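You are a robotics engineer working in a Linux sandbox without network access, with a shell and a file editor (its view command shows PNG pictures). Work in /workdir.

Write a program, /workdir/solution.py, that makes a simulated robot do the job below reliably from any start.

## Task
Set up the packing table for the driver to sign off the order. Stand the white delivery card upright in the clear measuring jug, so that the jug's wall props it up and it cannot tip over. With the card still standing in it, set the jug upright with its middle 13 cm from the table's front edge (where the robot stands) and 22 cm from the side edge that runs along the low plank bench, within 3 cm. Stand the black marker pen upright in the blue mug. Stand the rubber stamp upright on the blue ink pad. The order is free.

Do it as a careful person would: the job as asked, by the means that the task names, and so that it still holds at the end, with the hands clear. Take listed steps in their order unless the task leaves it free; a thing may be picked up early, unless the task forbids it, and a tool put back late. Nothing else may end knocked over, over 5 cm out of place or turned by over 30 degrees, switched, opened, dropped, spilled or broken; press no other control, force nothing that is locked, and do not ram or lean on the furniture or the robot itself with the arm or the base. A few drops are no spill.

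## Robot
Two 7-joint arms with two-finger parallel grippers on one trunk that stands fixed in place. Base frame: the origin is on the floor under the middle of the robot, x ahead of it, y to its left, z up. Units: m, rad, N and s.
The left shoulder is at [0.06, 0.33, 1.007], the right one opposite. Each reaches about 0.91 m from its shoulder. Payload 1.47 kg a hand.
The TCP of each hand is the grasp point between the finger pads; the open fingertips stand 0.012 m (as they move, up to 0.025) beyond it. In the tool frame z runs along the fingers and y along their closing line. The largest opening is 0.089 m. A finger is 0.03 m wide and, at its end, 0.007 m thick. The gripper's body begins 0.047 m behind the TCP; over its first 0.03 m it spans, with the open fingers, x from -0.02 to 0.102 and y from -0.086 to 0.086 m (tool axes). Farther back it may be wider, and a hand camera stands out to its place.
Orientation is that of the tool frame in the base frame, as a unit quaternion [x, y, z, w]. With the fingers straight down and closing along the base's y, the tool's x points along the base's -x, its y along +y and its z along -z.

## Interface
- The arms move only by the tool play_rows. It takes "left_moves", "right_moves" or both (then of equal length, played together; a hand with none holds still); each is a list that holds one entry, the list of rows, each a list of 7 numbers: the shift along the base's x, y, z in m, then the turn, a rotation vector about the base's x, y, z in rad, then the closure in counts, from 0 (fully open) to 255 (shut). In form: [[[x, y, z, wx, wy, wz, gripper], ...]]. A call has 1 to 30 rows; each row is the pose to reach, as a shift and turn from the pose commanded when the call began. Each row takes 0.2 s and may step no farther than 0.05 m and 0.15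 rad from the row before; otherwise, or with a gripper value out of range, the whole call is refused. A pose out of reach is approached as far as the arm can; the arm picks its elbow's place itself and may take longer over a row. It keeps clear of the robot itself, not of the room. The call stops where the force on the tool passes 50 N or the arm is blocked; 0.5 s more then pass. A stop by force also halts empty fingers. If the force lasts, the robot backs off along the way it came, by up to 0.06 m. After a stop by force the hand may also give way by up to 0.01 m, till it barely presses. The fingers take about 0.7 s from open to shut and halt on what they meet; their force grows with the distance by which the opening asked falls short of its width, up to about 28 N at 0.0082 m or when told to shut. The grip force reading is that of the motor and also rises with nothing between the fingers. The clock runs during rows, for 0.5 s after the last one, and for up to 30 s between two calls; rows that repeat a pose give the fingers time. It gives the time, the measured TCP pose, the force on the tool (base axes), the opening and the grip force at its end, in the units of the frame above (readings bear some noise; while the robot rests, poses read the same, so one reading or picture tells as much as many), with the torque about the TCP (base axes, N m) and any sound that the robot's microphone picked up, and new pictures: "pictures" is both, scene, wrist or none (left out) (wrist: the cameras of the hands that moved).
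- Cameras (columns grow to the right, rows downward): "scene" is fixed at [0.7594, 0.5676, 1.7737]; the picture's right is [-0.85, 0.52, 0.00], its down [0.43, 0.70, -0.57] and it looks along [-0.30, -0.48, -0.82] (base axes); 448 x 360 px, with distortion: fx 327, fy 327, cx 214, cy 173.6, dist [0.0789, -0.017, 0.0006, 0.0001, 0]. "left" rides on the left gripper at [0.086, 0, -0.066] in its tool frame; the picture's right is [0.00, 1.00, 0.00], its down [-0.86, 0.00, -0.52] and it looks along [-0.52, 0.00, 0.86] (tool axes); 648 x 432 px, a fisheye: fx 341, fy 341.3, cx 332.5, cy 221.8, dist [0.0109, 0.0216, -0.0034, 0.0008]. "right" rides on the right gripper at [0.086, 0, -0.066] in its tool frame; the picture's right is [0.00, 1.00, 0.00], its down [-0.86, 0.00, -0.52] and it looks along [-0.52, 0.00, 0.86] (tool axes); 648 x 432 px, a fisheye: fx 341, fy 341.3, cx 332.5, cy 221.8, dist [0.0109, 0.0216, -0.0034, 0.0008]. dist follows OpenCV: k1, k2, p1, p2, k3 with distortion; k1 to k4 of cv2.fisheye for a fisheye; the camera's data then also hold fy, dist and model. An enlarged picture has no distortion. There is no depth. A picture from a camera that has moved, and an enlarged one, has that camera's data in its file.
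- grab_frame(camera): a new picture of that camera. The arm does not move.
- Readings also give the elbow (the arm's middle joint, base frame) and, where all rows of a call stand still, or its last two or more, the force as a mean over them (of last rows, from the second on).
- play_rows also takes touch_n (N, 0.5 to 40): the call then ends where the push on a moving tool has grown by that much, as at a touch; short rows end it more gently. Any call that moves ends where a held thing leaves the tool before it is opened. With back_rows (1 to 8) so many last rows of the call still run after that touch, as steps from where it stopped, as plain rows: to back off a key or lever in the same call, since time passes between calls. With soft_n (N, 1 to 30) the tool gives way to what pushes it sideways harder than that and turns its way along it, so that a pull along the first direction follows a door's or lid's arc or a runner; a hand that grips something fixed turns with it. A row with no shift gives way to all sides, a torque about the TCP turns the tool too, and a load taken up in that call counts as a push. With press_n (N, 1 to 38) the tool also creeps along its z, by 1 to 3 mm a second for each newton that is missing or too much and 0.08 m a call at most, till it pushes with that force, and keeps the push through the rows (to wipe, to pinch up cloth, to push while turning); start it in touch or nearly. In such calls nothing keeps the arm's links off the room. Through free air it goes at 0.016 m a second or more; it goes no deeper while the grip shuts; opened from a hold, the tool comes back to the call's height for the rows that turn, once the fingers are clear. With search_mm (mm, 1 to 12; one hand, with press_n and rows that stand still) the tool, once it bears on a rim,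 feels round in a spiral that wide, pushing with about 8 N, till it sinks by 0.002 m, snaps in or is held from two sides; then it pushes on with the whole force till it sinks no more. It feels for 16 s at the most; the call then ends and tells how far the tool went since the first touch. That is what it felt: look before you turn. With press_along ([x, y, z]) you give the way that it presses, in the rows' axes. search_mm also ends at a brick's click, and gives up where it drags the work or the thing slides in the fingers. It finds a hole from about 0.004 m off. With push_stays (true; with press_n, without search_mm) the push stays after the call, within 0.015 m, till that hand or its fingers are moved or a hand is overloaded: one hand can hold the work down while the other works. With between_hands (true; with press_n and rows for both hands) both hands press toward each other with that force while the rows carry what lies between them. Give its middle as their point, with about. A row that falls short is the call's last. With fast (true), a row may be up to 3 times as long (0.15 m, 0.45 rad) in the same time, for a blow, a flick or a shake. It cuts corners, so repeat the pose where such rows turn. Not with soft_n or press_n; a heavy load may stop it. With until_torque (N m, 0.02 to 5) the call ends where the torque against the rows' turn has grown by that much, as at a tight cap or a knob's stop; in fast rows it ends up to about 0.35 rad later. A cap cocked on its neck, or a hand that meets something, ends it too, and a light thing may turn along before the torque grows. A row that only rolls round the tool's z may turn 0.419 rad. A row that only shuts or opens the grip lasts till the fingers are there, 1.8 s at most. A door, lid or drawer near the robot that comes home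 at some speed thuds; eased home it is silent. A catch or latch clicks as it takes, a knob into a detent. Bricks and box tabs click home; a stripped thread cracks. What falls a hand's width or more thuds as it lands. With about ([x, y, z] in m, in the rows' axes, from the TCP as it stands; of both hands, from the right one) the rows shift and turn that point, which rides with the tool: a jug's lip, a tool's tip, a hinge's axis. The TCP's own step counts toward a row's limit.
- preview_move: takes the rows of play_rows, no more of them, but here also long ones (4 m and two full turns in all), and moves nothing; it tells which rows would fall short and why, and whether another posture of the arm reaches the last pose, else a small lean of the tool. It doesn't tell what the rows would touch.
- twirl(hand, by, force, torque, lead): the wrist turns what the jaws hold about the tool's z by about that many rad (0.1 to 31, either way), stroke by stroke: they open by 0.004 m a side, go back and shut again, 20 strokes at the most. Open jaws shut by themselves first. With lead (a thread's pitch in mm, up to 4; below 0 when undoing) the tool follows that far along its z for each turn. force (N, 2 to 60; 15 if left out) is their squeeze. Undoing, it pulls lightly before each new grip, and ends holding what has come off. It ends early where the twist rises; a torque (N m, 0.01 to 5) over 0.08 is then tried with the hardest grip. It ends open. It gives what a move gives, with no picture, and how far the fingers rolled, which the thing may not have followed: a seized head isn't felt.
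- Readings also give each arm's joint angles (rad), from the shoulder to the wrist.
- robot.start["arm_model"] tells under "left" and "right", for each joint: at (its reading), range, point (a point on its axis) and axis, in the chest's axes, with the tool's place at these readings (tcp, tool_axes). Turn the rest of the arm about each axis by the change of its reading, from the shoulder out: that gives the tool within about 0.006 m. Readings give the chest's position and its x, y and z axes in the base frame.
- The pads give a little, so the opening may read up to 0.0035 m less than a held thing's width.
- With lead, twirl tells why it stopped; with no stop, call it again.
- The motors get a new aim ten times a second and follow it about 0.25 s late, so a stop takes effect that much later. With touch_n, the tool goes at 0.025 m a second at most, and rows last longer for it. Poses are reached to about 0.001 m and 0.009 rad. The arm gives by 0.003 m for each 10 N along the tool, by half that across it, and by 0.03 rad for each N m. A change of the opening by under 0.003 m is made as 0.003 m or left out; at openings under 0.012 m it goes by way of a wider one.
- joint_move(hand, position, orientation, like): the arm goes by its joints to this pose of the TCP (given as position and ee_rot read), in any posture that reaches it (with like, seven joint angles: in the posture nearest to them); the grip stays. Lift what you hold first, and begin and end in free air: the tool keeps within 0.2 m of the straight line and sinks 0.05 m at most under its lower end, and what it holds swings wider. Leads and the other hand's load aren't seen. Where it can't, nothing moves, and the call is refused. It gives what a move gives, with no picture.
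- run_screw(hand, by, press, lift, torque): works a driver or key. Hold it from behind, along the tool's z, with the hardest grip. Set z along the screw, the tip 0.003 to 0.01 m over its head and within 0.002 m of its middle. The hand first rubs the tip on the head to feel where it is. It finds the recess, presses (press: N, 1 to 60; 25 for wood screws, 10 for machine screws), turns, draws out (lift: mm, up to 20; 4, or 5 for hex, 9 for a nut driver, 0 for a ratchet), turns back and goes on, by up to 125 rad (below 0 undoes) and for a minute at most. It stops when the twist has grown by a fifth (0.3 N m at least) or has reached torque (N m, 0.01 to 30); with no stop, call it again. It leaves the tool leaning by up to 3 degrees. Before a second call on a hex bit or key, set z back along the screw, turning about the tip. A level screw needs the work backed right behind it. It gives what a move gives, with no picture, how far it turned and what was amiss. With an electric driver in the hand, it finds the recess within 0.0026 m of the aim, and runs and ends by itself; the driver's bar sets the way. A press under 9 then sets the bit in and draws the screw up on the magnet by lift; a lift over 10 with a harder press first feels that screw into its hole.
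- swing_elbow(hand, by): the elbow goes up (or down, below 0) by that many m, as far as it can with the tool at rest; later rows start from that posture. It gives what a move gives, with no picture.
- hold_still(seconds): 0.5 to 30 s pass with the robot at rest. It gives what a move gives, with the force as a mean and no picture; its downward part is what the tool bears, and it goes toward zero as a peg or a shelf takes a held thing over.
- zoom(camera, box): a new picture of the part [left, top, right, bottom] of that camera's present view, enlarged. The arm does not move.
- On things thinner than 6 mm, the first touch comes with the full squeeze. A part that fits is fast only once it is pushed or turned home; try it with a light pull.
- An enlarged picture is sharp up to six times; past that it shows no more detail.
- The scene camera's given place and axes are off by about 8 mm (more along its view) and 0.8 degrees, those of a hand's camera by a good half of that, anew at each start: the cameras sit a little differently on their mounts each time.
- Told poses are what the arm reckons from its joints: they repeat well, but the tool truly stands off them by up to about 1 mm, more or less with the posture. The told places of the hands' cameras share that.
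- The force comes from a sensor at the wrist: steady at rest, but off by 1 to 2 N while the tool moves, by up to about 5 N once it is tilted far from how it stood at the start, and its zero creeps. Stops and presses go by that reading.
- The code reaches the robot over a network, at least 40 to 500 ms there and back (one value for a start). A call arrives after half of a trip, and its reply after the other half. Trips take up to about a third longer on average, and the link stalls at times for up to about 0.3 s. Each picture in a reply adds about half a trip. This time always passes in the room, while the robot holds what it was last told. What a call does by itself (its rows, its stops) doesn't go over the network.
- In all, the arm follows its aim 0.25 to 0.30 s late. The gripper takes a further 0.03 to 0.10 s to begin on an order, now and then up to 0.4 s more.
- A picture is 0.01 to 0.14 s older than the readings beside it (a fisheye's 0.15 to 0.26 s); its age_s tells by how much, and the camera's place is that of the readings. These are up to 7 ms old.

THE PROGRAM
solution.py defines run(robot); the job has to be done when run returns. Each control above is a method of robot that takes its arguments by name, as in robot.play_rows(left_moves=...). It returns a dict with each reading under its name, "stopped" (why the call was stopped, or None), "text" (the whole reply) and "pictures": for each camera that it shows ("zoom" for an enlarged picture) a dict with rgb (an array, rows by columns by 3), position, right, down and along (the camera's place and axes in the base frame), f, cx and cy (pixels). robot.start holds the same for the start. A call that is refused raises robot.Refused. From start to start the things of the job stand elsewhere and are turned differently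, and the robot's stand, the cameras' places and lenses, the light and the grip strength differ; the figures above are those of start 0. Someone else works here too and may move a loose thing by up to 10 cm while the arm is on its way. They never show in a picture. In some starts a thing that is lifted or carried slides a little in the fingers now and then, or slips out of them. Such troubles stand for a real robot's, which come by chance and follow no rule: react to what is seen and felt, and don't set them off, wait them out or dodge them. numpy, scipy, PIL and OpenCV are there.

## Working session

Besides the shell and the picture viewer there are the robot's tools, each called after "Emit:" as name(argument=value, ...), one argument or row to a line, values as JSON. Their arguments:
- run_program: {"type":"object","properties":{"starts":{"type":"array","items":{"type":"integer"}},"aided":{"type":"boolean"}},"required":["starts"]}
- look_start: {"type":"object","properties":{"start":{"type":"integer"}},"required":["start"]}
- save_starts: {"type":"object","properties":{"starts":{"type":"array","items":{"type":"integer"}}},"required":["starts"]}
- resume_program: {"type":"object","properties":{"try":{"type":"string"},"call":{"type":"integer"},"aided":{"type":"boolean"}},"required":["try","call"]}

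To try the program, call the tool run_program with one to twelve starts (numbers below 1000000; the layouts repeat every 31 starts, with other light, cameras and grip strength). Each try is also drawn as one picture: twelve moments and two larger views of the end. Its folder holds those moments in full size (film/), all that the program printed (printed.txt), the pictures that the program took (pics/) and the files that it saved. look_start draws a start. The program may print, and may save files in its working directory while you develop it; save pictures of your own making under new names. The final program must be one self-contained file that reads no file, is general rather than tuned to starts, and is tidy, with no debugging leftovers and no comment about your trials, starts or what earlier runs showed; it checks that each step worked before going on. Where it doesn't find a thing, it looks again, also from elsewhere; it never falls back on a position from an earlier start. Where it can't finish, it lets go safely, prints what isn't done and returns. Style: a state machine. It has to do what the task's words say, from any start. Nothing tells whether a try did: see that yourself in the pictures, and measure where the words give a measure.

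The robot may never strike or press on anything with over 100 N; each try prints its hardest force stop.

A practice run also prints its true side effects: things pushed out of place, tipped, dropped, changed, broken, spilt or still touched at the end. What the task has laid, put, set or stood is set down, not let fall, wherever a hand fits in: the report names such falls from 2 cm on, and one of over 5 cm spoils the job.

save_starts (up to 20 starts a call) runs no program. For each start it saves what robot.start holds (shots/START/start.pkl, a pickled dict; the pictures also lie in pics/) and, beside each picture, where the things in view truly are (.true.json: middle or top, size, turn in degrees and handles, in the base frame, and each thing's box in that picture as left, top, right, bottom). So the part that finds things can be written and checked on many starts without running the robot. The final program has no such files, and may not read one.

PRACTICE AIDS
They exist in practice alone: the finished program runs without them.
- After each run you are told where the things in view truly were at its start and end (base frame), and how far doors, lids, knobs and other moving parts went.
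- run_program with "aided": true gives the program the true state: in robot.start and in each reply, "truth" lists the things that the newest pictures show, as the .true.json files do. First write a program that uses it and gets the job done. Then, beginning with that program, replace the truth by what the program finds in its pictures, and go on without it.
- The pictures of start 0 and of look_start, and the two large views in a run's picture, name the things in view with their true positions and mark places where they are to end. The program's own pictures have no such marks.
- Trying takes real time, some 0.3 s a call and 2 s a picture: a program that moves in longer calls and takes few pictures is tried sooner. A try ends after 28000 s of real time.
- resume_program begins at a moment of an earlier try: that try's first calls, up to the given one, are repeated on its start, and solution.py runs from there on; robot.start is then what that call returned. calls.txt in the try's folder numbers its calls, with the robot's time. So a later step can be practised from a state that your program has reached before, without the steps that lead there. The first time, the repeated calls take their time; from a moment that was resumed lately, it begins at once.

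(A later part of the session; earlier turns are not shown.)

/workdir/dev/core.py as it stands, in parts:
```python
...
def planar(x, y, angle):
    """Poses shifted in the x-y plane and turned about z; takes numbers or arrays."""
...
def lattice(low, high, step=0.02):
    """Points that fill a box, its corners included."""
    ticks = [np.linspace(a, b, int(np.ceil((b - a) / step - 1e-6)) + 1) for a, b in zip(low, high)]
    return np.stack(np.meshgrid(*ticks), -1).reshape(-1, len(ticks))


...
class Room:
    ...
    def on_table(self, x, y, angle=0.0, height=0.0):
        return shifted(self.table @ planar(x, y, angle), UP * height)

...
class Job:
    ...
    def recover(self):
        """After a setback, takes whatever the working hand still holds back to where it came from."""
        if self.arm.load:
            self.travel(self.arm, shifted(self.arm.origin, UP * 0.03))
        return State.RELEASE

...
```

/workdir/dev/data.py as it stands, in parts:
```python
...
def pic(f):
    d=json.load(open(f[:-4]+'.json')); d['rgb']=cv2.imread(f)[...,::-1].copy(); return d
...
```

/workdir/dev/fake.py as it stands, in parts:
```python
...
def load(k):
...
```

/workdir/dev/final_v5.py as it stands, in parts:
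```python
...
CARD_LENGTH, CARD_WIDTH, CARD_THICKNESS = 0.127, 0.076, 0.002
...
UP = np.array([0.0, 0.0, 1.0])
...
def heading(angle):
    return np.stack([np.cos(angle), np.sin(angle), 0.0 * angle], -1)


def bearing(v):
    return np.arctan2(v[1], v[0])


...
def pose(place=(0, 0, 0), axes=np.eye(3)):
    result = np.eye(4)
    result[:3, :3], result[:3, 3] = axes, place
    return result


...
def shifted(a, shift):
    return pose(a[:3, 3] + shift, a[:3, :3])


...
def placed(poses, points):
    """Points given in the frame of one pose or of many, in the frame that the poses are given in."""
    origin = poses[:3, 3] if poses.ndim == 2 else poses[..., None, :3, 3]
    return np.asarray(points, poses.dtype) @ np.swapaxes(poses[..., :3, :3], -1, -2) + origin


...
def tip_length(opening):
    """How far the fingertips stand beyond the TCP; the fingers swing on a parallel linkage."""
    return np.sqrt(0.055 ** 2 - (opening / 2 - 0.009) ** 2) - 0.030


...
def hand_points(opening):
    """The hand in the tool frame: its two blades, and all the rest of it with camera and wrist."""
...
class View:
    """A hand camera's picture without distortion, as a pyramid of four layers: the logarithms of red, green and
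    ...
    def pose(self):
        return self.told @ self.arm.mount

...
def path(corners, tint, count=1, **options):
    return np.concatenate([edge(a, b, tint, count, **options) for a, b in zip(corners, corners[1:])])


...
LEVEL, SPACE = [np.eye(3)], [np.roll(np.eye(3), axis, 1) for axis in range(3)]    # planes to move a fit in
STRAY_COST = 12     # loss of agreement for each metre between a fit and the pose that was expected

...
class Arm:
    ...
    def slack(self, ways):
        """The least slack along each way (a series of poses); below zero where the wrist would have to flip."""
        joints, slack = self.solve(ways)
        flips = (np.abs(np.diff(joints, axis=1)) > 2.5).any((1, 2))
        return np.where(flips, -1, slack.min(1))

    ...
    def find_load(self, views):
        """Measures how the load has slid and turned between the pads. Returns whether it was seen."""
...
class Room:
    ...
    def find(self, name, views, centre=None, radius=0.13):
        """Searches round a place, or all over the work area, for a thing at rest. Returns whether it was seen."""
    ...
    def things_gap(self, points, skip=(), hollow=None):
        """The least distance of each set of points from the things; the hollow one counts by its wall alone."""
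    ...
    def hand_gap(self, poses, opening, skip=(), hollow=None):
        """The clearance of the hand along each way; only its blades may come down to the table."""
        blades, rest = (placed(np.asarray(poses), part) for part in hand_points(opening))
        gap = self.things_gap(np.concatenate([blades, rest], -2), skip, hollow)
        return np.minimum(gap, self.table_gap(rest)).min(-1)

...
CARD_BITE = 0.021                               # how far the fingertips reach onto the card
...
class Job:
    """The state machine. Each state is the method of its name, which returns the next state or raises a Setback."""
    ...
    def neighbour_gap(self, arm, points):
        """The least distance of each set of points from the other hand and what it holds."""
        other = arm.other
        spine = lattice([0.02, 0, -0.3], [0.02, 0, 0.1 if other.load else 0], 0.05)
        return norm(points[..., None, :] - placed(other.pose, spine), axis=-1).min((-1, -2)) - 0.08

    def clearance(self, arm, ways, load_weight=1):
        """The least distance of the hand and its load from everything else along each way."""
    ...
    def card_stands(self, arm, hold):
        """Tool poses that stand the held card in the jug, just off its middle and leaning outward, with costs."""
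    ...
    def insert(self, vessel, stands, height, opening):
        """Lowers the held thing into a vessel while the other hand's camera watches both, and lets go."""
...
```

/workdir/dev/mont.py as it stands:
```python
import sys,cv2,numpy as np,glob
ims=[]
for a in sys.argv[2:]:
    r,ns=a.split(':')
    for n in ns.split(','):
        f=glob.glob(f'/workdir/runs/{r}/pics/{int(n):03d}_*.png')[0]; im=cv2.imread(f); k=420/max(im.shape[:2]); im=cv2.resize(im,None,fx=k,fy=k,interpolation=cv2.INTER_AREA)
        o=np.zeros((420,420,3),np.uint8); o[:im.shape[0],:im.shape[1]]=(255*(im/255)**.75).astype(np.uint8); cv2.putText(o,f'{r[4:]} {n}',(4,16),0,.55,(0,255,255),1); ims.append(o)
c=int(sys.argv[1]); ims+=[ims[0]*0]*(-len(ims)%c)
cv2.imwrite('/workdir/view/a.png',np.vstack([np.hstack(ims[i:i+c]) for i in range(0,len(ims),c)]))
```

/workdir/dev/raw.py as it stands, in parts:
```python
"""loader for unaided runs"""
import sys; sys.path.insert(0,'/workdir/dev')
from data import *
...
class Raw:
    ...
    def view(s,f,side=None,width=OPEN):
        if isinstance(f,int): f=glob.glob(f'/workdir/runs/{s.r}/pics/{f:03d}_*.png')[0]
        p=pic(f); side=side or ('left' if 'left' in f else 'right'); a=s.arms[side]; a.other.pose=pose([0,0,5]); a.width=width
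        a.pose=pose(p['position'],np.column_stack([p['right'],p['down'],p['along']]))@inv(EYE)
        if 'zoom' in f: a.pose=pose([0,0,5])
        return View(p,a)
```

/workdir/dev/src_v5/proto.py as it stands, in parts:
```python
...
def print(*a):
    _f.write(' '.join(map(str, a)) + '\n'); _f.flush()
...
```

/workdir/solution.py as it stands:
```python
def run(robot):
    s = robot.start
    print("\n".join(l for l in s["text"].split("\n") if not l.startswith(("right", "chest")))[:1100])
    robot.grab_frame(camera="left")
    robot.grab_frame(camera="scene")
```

Emit:
resume_program(
  try="034_start165",
  call=25,
)

```text
start 165: the program ran to its end; ended at 65 s after 2 calls; force stops 1, the hardest at 50 N; side effects: delivery card is still touched; picture: runs/040_start165/film.png
truly, at the start (base frame, m): delivery card middle [0.579, -0.337, 0.821], turned -94.0 degrees; measuring jug middle [0.613, -0.08, 0.892], turned -90.0 degrees; packing table front top [0.585, 0.1, 0.82], turned -90.0 degrees; marker pen middle [0.494, 0.008, 0.829], turned 85.0 degrees; mug middle [0.605, 0.103, 0.867], turned 84.0 degrees; rubber stamp middle [0.565, 0.424, 0.859], turned 14.0 degrees; ink pad top [0.662, 0.266, 0.834], turned 11.0 degrees
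truly, at the end (base frame, m): delivery card middle [0.58, -0.337, 0.821], turned -94.0 degrees; measuring jug middle [0.613, -0.08, 0.892], turned -90.0 degrees; packing table front top [0.585, 0.1, 0.82], turned -90.0 degrees; marker pen middle [0.494, 0.008, 0.829], turned 85.0 degrees; mug middle [0.605, 0.103, 0.867], turned 84.0 degrees; rubber stamp middle [0.565, 0.424, 0.859], turned 14.0 degrees; ink pad top [0.662, 0.266, 0.834], turned 11.0 degrees; green stapler cover middle [0.756, -0.282, 0.833], turned to 4.5 degrees (shut 4.0, open 125.0); green stapler magazine middle [0.765, -0.3, 0.834], turned to 14.0 degrees (shut 14.0, open 0.0); green stapler middle [0.774, -0.303, 0.834], turned -136.0 degrees; paper label middle [0.732, -0.152, 0.82], its own corners [[0.72, -0.185, 0.82], [0.75, -0.181, 0.82], [0.744, -0.12, 0.82], [0.714, -0.123, 0.82]], 100% lying open; staple drawer middle [0.662, -0.12, 0.725], slid to 0.0 (shut 0.0, open 0.3); black stapler middle [0.828, -0.184, 0.834], turned -49.0 degrees; black stapler magazine middle [0.838, -0.18, 0.834], turned to 14.0 degrees (shut 14.0, open 0.0); labelled bun bag middle [0.838, -0.522, 0.856], turned -120.0 degrees; black stapler cover middle [0.85, -0.162, 0.833], turned to 4.5 degrees (shut 4.0, open 125.0)
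truly, parts that move: green stapler cover turns from 4 (shut) to 125 (open) degrees: 4.5 at the start, 4.5 to 4.5 on the way, 4.5 at the end; green stapler magazine turns from 14 (shut) to 0 (open) degrees: 14 at the start, 14 to 14 on the way, 14 at the end; black stapler magazine turns from 14 (shut) to 0 (open) degrees: 14 at the start, 14 to 14 on the way, 14 at the end; staple drawer slides from 0 (shut) to 300 (open) mm: 0 at the start, 0 to 0 on the way, 0 at the end; black stapler cover turns from 4 (shut) to 125 (open) degrees: 4.5 at the start, 4.5 to 4.5 on the way, 4.5 at the end; label drawer slides from 0 (shut) to 300 (open) mm: 0 at the start, 0 to 0 on the way, 0 at the end
clock: 65.2
left_position: [0.33, 0.4301, 1.1472]
left_ee_rot: [0.968, 0.149, 0.198, -0.029]
left_ft_force: [0.0, -0.3, 0.0]
left_ft_torque: [0.02, -0.03, 0.0]
left_gripper_width: 0.0888
left_finger_force: 0.0
left_joint angles: [-0.091, -0.963, -0.143, 2.377, -0.161, 1.321, 0.115]
left_elbow: [-0.1512, 0.3179, 1.2173]
stops so far: 1, the hardest at 50 N
stopped in row 2 (right hand): the force on the tool passed its limit at 50 N (the readings are from after the stop); the commanded pose is now the measured one
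```

```bash
cd /workdir && cp dev/final_v5.py solution.py; python3 dev/mont.py 4 034_start163:087,098,111,124,134,147,204,206
```

```text
(no output)
```

View /workdir/view/a.png

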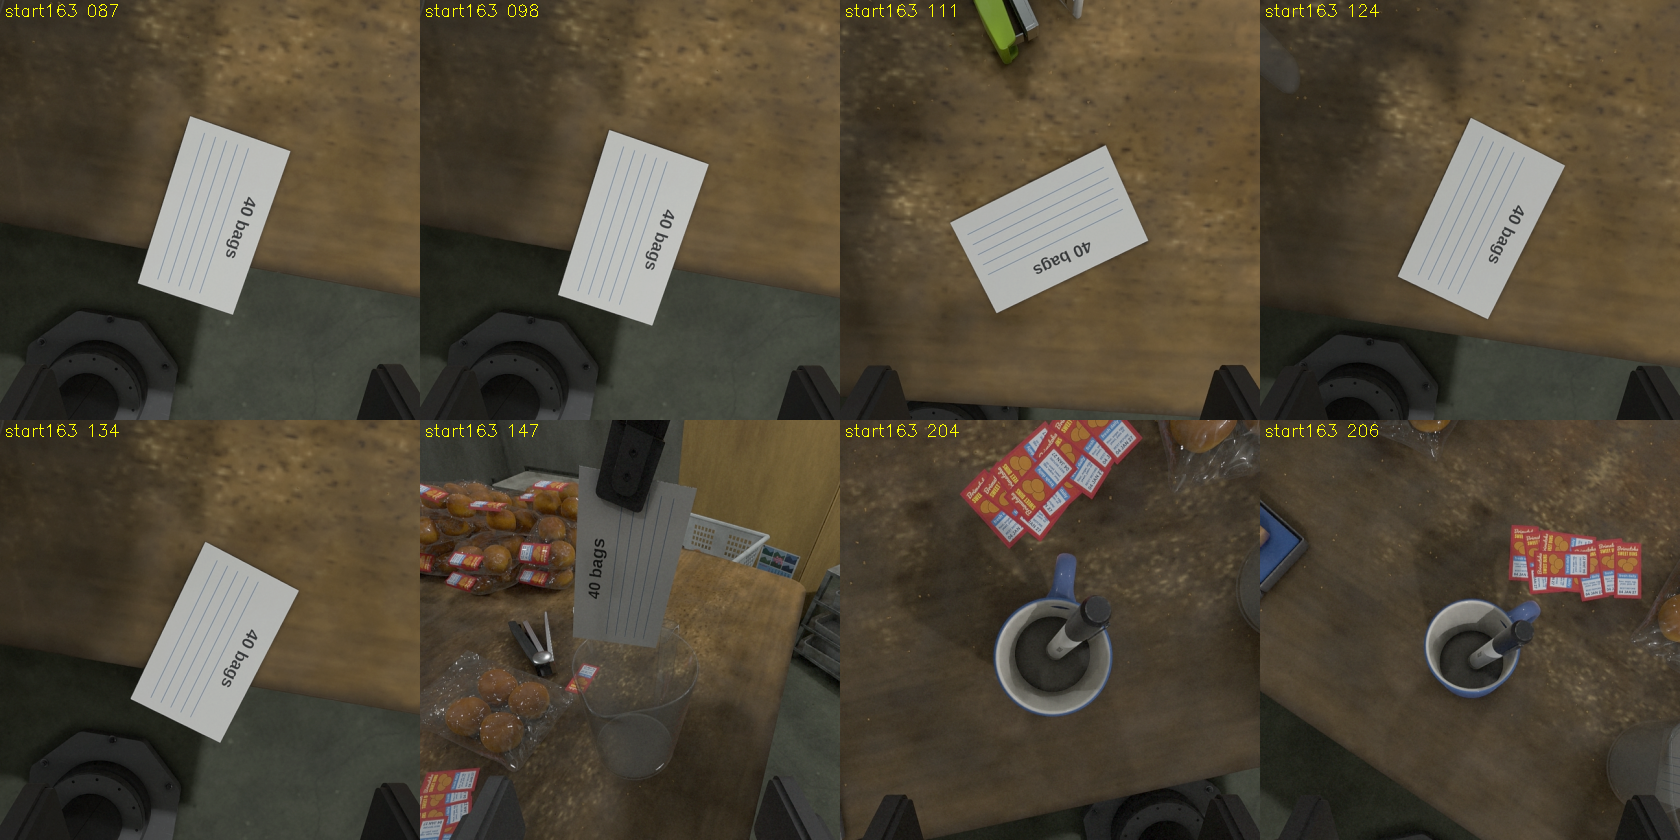

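```bash
cd /workdir && cat > dev/peek.py <<'EOF'
def run(robot):
    s = robot.start
    print({k: s[k] for k in s if k.endswith(("position", "ee_rot", "width"))})
    print([(t["name"], t.get("centre"), t.get("yaw"), t.get("tilt")) for t in s.get("truth", []) if t["name"] in ("delivery card", "measuring jug")])
EOF
cp dev/peek.py solution.py
```

```text
(no output)
```

Emit:
resume_program(
  try="034_start163",
  call=118,
  aided=true,
)

```text
start 163: the program ran to its end; ended at 316 s after 0 calls; force stops 0; side effects: delivery card is still touched; picture: runs/041_start163/film.png
truly, at the start (base frame, m): delivery card middle [0.603, -0.302, 0.821], turned 133.0 degrees; measuring jug middle [0.659, -0.045, 0.892], turned -90.0 degrees; packing table front top [0.635, 0.15, 0.82], turned -90.0 degrees; marker pen middle [0.527, 0.132, 0.829], turned -114.0 degrees; mug middle [0.669, 0.192, 0.867], turned -21.0 degrees; rubber stamp middle [0.637, 0.33, 0.859], turned 78.0 degrees; ink pad top [0.636, 0.479, 0.834], turned 82.0 degrees
truly, at the end (base frame, m): delivery card middle [0.672, -0.037, 1.046], turned -125.0 degrees; measuring jug middle [0.659, -0.045, 0.892], turned -90.0 degrees; packing table front top [0.635, 0.15, 0.82], turned -90.0 degrees; marker pen middle [0.527, 0.132, 0.829], turned -114.0 degrees; mug middle [0.669, 0.192, 0.867], turned -21.0 degrees; rubber stamp middle [0.637, 0.33, 0.859], turned 78.0 degrees; ink pad top [0.636, 0.479, 0.834], turned 82.0 degrees; paper label middle [0.782, 0.172, 0.82], its own corners [[0.775, 0.205, 0.821], [0.751, 0.187, 0.82], [0.789, 0.138, 0.82], [0.813, 0.157, 0.82]], 100% lying open; sweet bun middle [0.814, -0.019, 0.839]; paper label middle [0.793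, 0.155, 0.821], its own corners [[0.792, 0.189, 0.821], [0.765, 0.175, 0.821], [0.794, 0.12, 0.82], [0.821, 0.135, 0.82]], 100% lying open; paper label middle [0.782, -0.102, 0.82], its own corners [[0.77, -0.135, 0.82], [0.8, -0.131, 0.82], [0.794, -0.07, 0.82], [0.764, -0.073, 0.82]], 100% lying open; paper label middle [0.79, 0.2, 0.82], its own corners [[0.757, 0.191, 0.82], [0.776, 0.168, 0.82], [0.823, 0.208, 0.82], [0.804, 0.231, 0.821]], 100% lying open; sweet bun middle [0.813, 0.038, 0.838]; paper label middle [0.798, 0.176, 0.821], its own corners [[0.802, 0.142, 0.821], [0.827, 0.157, 0.821], [0.794, 0.21, 0.821], [0.769, 0.194, 0.821]], 100% lying open; paper label middle [0.786, 0.218, 0.82], its own corners [[0.752, 0.215, 0.82], [0.767, 0.189, 0.82], [0.82, 0.22, 0.82], [0.805, 0.246, 0.82]], 100% lying open; paper label middle [0.808, 0.146, 0.821], its own corners [[0.775, 0.135, 0.821], [0.796, 0.114, 0.82], [0.841, 0.157, 0.82], [0.82, 0.178, 0.821]], 100% lying open
truly, parts that move: green stapler cover turns from 4 (shut) to 125 (open) degrees: 4.5 at the start, 4.5 to 4.5 on the way, 4.5 at the end; green stapler magazine turns from 14 (shut) to 0 (open) degrees: 14 at the start, 14 to 14 on the way, 14 at the end; black stapler magazine turns from 14 (shut) to 0 (open) degrees: 14 at the start, 14 to 14 on the way, 14 at the end; staple drawer slides from 0 (shut) to 300 (open) mm: 0 at the start, 0 to 0 on the way, 0 at the end; label drawer slides from 0 (shut) to 300 (open) mm: 0 at the start, 0 to 0 on the way, 0 at the end; black stapler cover turns from 4 (shut) to 125 (open) degrees: 4.5 at the start, 4.5 to 4.5 on the way, 4.5 at the end
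{'left_position': [0.578, 0.1354, 1.0572], 'left_ee_rot': [0.682, -0.425, 0.504, 0.317], 'left_gripper_width': 0.0888, 'right_position': [0.6707, -0.0443, 1.118], 'right_ee_rot': [0.96, 0.216, 0.16, -0.074], 'right_gripper_width': 0.0024, 'chest position': [-0.0001, -0.0, 1.0069]}
[('delivery card', [0.672, -0.037, 1.046], -125.0, 85), ('measuring jug', [0.659, -0.045, 0.892], -90.0, 0)]
```

```bash
cd /workdir && cp dev/final_v5.py solution.py; cat > /tmp/t16.py <<'EOF'
import sys,pickle; sys.path.insert(0,'/workdir/dev')
from raw import *
R=Raw('034_start163'); st,W=fake.load(163%31); rb=fake.R(); rb.start=st; job=Job(rb); room=job.room; room.table=W['table']
room.things={k:W[k] for k in('mug','pen','pad','stamp','jug')}; Rr,L=job.right,job.left
Rr.pose=pose([0.6707,-0.0443,1.118],Rotation.from_quat([0.96,0.216,0.16,-0.074]).as_matrix()); Rr.width=.0024; Rr.opening=0
L.pose=pose([0.578,0.1354,1.0572],Rotation.from_quat([0.682,-0.425,0.504,0.317]).as_matrix()); L.mount=R.arms['left'].mount
v=View(pic(glob.glob('runs/034_start163/pics/147_*.png')[0]),L)
slant=radians(20); f,c=heading(-slant),heading(-slant-pi/2)
local=pose(np.array([CARD_BITE-CARD_LENGTH/2,0,.0005])-tip_length(0)*f,np.column_stack([c,np.cross(f,c),f]))
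Rr.load='card'; Rr.hold=inv(local); print('expected',(Rr.pose@Rr.hold)[:3,3],(Rr.pose@Rr.hold)[:3,0]); print(Rr.find_load([v]),(Rr.pose@Rr.hold)[:3,3],(Rr.pose@Rr.hold)[:3,0]); print('tcp in card',inv(Rr.hold)[:3,3],'was',local[:3,3])
print(room.find('jug',[v],W['jug'][:3,3]),room.things['jug'][:3,3],W['jug'][:3,3],np.degrees(bearing(room.things['jug'][:3,0])))
goals,costs=zip(*job.card_stands(Rr,Rr.hold)); ways=[[shifted(g,UP*.165),g] for g in goals]
print(Rr.slack(ways).round(2)); print((room.hand_gap(ways,.012,hollow='jug')*1e3).round(0))
b,r=hand_points(.012); P=placed(goals[12],np.vstack([b,r])); g=np.array([room.things_gap(p[None,None],hollow='jug')[0] for p in P]); i=np.argsort(g)[:3]; print(g[i],np.vstack([b,r])[i])
print('clearance now',job.clearance(Rr,np.array([[Rr.pose]])),job.neighbour_gap(Rr,placed(Rr.pose,r)[None]))
EOF
OMP_NUM_THREADS=1 python3 /tmp/t16.py
```

```text
expected [ 0.6762 -0.0369  1.0528] [-0.0338  0.0648 -0.9973]
True [ 0.6724 -0.038   1.0437] [ 0.1066  0.1325 -0.9854]
tcp in card [-0.0742 -0.0072  0.0005] was [-0.0653  0.0083  0.0005]
True [ 0.6585 -0.0299  0.82  ] [ 0.659 -0.03   0.82 ] -90.7804400886142
[-1.   -1.   -1.    0.02 -1.    0.07 -1.    0.07 -1.    0.01 -1.   -1.    0.01 -1.    0.07 -1.    0.08 -1.    0.03 -1.   -1.   -1.  ]
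[9. 9. 9. 9. 9. 9. 9. 9. 9. 9. 9. 9. 9. 9. 9. 9. 9. 9. 9. 9. 9. 9.]
[0.0089 0.0121 0.0124] [[-0.017  -0.028  -0.0171]
 [ 0.     -0.028  -0.0171]
 [ 0.015  -0.015   0.0249]]
clearance now [0.0103] [0.0892]
```

```bash
cd /workdir && cat >> /tmp/t16.py <<'EOF'
print('--- recover')
room.things['card']=room.on_table(CARD_INSET,.36,radians(-15),.001); C_=room.things.pop('card'); Rr.origin=C_@local
bp=C.best_plan
def best(slack,gap,cost,*a,**k): print((slack-.08).round(2),((gap+.005)*1e3).round(0)); return bp(slack,gap,cost,*a,**k)
C.best_plan=best; Rr.move=lambda *a,**k:print('moves')
job.arm=Rr
try: job.recover()
except Setback as e: print(e)
EOF
OMP_NUM_THREADS=1 python3 /tmp/t16.py | sed -n '/recover/,$p'
cat > dev/t_table.py <<'EOF'
"""table fits: first views and sweep views, whole range; true and best false"""
import sys; sys.path.insert(0,'/workdir/dev')
from raw import *
names=[os.path.basename(p) for a in sys.argv[1:] for p in sorted(glob.glob('/workdir/runs/'+a))]
x,y=lattice([0.3,-0.85],[0.75,-0.35],0.02).T[...,None]; G=pose(UP*TABLE_HEIGHT)@planar(x,y,np.linspace(-.15,.15,9))
for r in names:
    R=Raw(r); T=R.table; M=[R.arms[k].mount for k in('left','right')]; o=[]
    for sel in (slice(0,2),slice(2,8)):
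        R.arms['left'].mount,R.arms['right'].mount=M if sel.start else (np.eye(4),np.eye(4))
        V=[R.view(f) for f in R.files[sel]]; P,s=fit('table',V,G,.012); Q,q=fit('table',V,G[np.abs(G[:,0,1,3]-T[1,3])>.07],.012)
        o.append('%.2f(%3.0f,%4.0f) false %.2f'%(s,*(1e3*(P-T)[:2,3]),q if abs(Q[1,3]-T[1,3])>.025 else 0))
    print(r[-3:],' | '.join(o),flush=True)
EOF
export OMP_NUM_THREADS=1; (timeout 570 python3 dev/t_table.py '033*' '029*' '028*' > /tmp/h1.txt 2>&1 &) ; timeout 570 python3 dev/t_table.py '030*' '034*' > /tmp/h2.txt; sleep 15; paste /tmp/h1.txt /tmp/h2.txt
```

```text
--- recover
[ 0.64  0.61  0.57  0.53  0.41  0.41  0.41  0.41  0.19  0.19  0.19  0.19 -1.   -1.   -1.   -1.   -1.   -1.   -1.   -1.   -1.   -1.   -1.   -1.  ] [-31. -29. -29. -22. -17. -13. -10.  -8. -17. -14.  -4.  -4. -12. -10.  -7.   5.  -9.  -9.  -5.  22.  -9.   1.  16.  34.]
no clear way for the right hand
146 0.52(  2,  -5) false 0.46 | 0.84( -0,   2) false 0.69	134 0.60(  1, -17) false 0.54 | 0.90( -2,   2) false 0.71
147 0.81( -8,   9) false 0.66 | 0.92( -3,   5) false 0.73	135 0.79( -1,  -0) false 0.55 | 0.92( -0,   1) false 0.66
148 0.63(  8,  -3) false 0.49 | 0.92( -1,  -3) false 0.68	136 0.63(  7, -13) false 0.50 | 0.87(  2,   1) false 0.66
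149 0.71( -2,  -2) false 0.49 | 0.76(  2,   2) false 0.60	137 0.54(-10,  15) false 0.43 | 0.77(  4,   3) false 0.56
150 0.72( -4,  -3) false 0.51 | 0.87( -3,   0) false 0.65	138 0.81( -2,  -9) false 0.60 | 0.89( -3,  -0) false 0.69
151 0.63(  2,  -6) false 0.46 | 0.89( -2,   1) false 0.64	139 0.79( -1,  12) false 0.71 | 0.92(  0,  -0) false 0.73
152 0.78( -5,   7) false 0.62 | 0.83( -0,   0) false 0.64	140 0.73( -4, -24) false 0.59 | 0.92( -1,  -3) false 0.73
153 0.73( -5,   7) false 0.46 | 0.91( -3,   1) false 0.67	141 0.75( -3,  -8) false 0.57 | 0.88( -0,   1) false 0.71
154 0.76( -1,   0) false 0.52 | 0.86(  1,  -1) false 0.63	142 0.77(  2,   3) false 0.58 | 0.93( -3,  -0) false 0.68
155 0.69( -8,  10) false 0.53 | 0.91( -2,  -0) false 0.69	143 0.88( -5,   2) false 0.67 | 0.88( -1,  -1) false 0.67
156 0.65( -1,   4) false 0.55 | 0.91( -1,   1) false 0.68	144 0.54( -1,  14) false 0.52 | 0.90( -1,  -2) false 0.66
157 0.73(  1,   5) false 0.47 | 0.92(  1,   2) false 0.68	145 0.76( -5,   4) false 0.55 | 0.89( -2,   0) false 0.67
128 0.69( -6,   7) false 0.61 | 0.89( -2,   1) false 0.65	158 0.77(-12,  12) false 0.63 | 0.89(  2,   2) false 0.71
129 0.74( -1,   9) false 0.56 | 0.90( -1,   1) false 0.71	159 0.66( -5,  12) false 0.57 | 0.90( -2,   1) false 0.65
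130 0.74(-10,  -2) false 0.54 | 0.87( -2,   1) false 0.64	160 0.72(  2,   8) false 0.62 | 0.90(  0,   0) false 0.73
131 0.76( -3,  -6) false 0.58 | 0.91( -2,   2) false 0.65	161 0.80( -6,   5) false 0.63 | 0.88( -1,   1) false 0.67
132 0.69(  3,  -1) false 0.48 | 0.87(  0,  -3) false 0.66	162 0.72(  5,   4) false 0.56 | 0.93( -1,   2) false 0.69
133 0.65( -7, -24) false 0.54 | 0.91( -1,   1) false 0.67	163 0.81(  4,   4) false 0.64 | 0.88(  1,  -2) false 0.65
124 0.68( -1,  -5) false 0.59 | 0.90( -2,  -0) false 0.68	164 0.71( -8,   6) false 0.56 | 0.91( -1,   1) false 0.68
125 0.76( -5,   5) false 0.47 | 0.92( -1,   2) false 0.71	165 0.76( -1,   3) false 0.58 | 0.89( -2,  -3) false 0.70
126 0.76( -3,   2) false 0.57 | 0.90( -1,   3) false 0.66	166 0.78( -9,   1) false 0.60 | 0.92( -0,  -2) false 0.66
127 0.77(  1,  -2) false 0.55 | 0.88(  1,   1) false 0.70	167 0.79( -5,  11) false 0.60 | 0.87(  0,   1) false 0.68
t29 0.81( -5,  14) false 0.61 | 0.91( -2,   3) false 0.67	168 0.54(  8,-185) false 0.54 | 0.81( -1,  -3) false 0.51
t30 0.65(  6,  -7) false 0.48 | 0.88( -1,   1) false 0.65	169 0.74(-13,   1) false 0.54 | 0.89( -1,  -0) false 0.72
```

```bash
cd /workdir && wc -l src/*.py && cat src/a_base.py
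```

```text
   147 src/a_base.py
   257 src/b_vision.py
   140 src/c_arm.py
   843 src/d_job.py
   121 src/motion0.py
   154 src/proto.py
    70 src/protohead.py
    33 src/test1.py
    96 src/z_debug.py
  1861 total
"""Sets up the packing table: card into the jug, jug to its place, stamp onto the ink pad, pen into the mug.

A state machine (Job) drives two arms (Arm). It keeps a model of the table and of the things on it (Room), which it
fills and checks by fitting each thing's outline to the pictures of the hand cameras (View, fit). Poses are 4 x 4
matrices in the base frame; lengths are in metres and angles in radians.
"""
from enum import Enum, auto
from itertools import combinations, product

import cv2
import numpy as np
from numpy import pi, radians
from numpy.linalg import inv, norm
from scipy.optimize import least_squares
from scipy.spatial.transform import Rotation

# The table's frame has its origin on top, at the corner by the bench (to the robot's right): x runs back from the
# front edge and y along it.
TABLE_HEIGHT = 0.82                  # nominal; measured with the cameras and by touch
JUG_PLACE = np.array([0.13, 0.22])
WORK_AREA = (0.0, 0.15), (0.32, 1.3)   # where loose things are searched for
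STOCK_LINE, STOCK_HEIGHT = 0.26, 0.05  # behind this line lie staplers and bagged buns

# A thing's frame lies in the middle of the card and of the pen (x to its cap), on the ink (y to the lid), and under
# the middle of the stamp, the jug and the mug (x to the handle).
CARD_LENGTH, CARD_WIDTH, CARD_THICKNESS = 0.127, 0.076, 0.002
JUG_HEIGHT, JUG_RIM, JUG_BASE, JUG_FLOOR = 0.145, 0.0585, 0.049, 0.005
JUG_HANDLE, JUG_MIDDLE = np.array([0.093, 0.0, 0.125]), np.array([0.005, 0.0, 0.0])
PEN_LENGTH, PEN_RADIUS, PEN_BARREL = 0.135, 0.009, (-0.059, 0.02)
MUG_HEIGHT, MUG_RADIUS, MUG_FLOOR = 0.095, 0.039, 0.008
STAMP_BLOCK, KNOB_HEIGHT, KNOB_RADIUS = (0.062, 0.032, 0.022), 0.062, 0.016
PAD_LENGTH, PAD_WIDTH, PAD_HEIGHT, PAD_LID = 0.1, 0.062, 0.014, 0.072

OPEN = 0.089
CAMERA_PLACE, CAMERA_PITCH = np.array([0.086, 0.0, -0.066]), radians(31.2)
UP = np.array([0.0, 0.0, 1.0])


class Setback(Exception):
    """A step did not go as planned."""


# ---------------------------------------------------------------------------------------------------- geometry

def unit(v):
    v = np.asarray(v, float)
    return v / np.maximum(norm(v, axis=-1, keepdims=True), 1e-9)


def heading(angle):
    return np.stack([np.cos(angle), np.sin(angle), 0.0 * angle], -1)


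def bearing(v):
    return np.arctan2(v[1], v[0])


def wrap(angle, period=2 * pi):
    return (angle + period / 2) % period - period / 2


def turn(vector):
    return Rotation.from_rotvec(vector).as_matrix()


def turn_between(a, b):
    return Rotation.from_matrix(b[:3, :3] @ a[:3, :3].T).as_rotvec()


def pose(place=(0, 0, 0), axes=np.eye(3)):
    result = np.eye(4)
    result[:3, :3], result[:3, 3] = axes, place
    return result


def planar(x, y, angle):
    """Poses shifted in the x-y plane and turned about z; takes numbers or arrays."""
    x, y, angle = np.broadcast_arrays(x, y, angle)
    result = np.tile(np.eye(4), x.shape + (1, 1))
    result[..., :3, 0], result[..., :3, 1] = heading(angle), heading(angle + pi / 2)
    result[..., 0, 3], result[..., 1, 3] = x, y
    return result


def shifted(a, shift):
    return pose(a[:3, 3] + shift, a[:3, :3])


def backed(a, distance):
    """A tool pose drawn back along its fingers."""
    return shifted(a, -distance * a[:3, 2])


def blend(a, b, share):
    return pose(a[:3, 3] + share * (b[:3, 3] - a[:3, 3]), turn(share * turn_between(a, b)) @ a[:3, :3])


def line(a, b, count):
    return [blend(a, b, share) for share in np.linspace(0, 1, count)]


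def apart(a, b):
    return norm(a[:3, 3] - b[:3, 3]), norm(turn_between(a, b))


def placed(poses, points):
    """Points given in the frame of one pose or of many, in the frame that the poses are given in."""
    origin = poses[:3, 3] if poses.ndim == 2 else poses[..., None, :3, 3]
    return np.asarray(points, poses.dtype) @ np.swapaxes(poses[..., :3, :3], -1, -2) + origin


def aim(azimuth, tilt=0.0, roll=0.0):
    """Tool axes with the fingers tilted from straight down toward the azimuth; unrolled, the camera is on top."""
    return turn(UP * azimuth) @ turn([0, -tilt, 0]) @ np.diag([1.0, -1.0, -1.0]) @ turn(UP * roll)


def lattice(low, high, step=0.02):
    """Points that fill a box, its corners included."""
    ticks = [np.linspace(a, b, int(np.ceil((b - a) / step - 1e-6)) + 1) for a, b in zip(low, high)]
    return np.stack(np.meshgrid(*ticks), -1).reshape(-1, len(ticks))


def ring(radius, height, count=16):
    return radius * heading(np.arange(count) * 2 * pi / count) + height * UP


def tip_length(opening):
    """How far the fingertips stand beyond the TCP; the fingers swing on a parallel linkage."""
    return np.sqrt(0.055 ** 2 - (opening / 2 - 0.009) ** 2) - 0.030


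def finger_points(opening):
    """The blade and the linkage of the finger on the tool's +y side."""
    y, z = opening / 2, tip_length(opening)
    blade = lattice([-0.015, y, z - 0.036], [0.015, y + 0.009, z])
    linkage = np.vstack([lattice([-0.017, y + 0.022, z - 0.042], [0.017, y + 0.022, z - 0.042]),
                         lattice([-0.02, y + 0.04, z - 0.085], [0.02, y + 0.04, z - 0.058])])
    return blade, linkage


def hand_points(opening):
    """The hand in the tool frame: its two blades, and all the rest of it with camera and wrist."""
    blade, linkage = finger_points(opening)
    rest = [linkage, linkage * [1, -1, 1], lattice([-0.02, -0.04, -0.047], [0.02, 0.04, -0.047]),
            lattice([-0.04, -0.055, -0.27], [0.04, 0.055, -0.09], 0.045),
            lattice([0.055, -0.025, -0.1], [0.103, 0.025, -0.047], 0.027)]
    return np.vstack([blade, blade * [1, -1, 1]]), np.vstack(rest)
```

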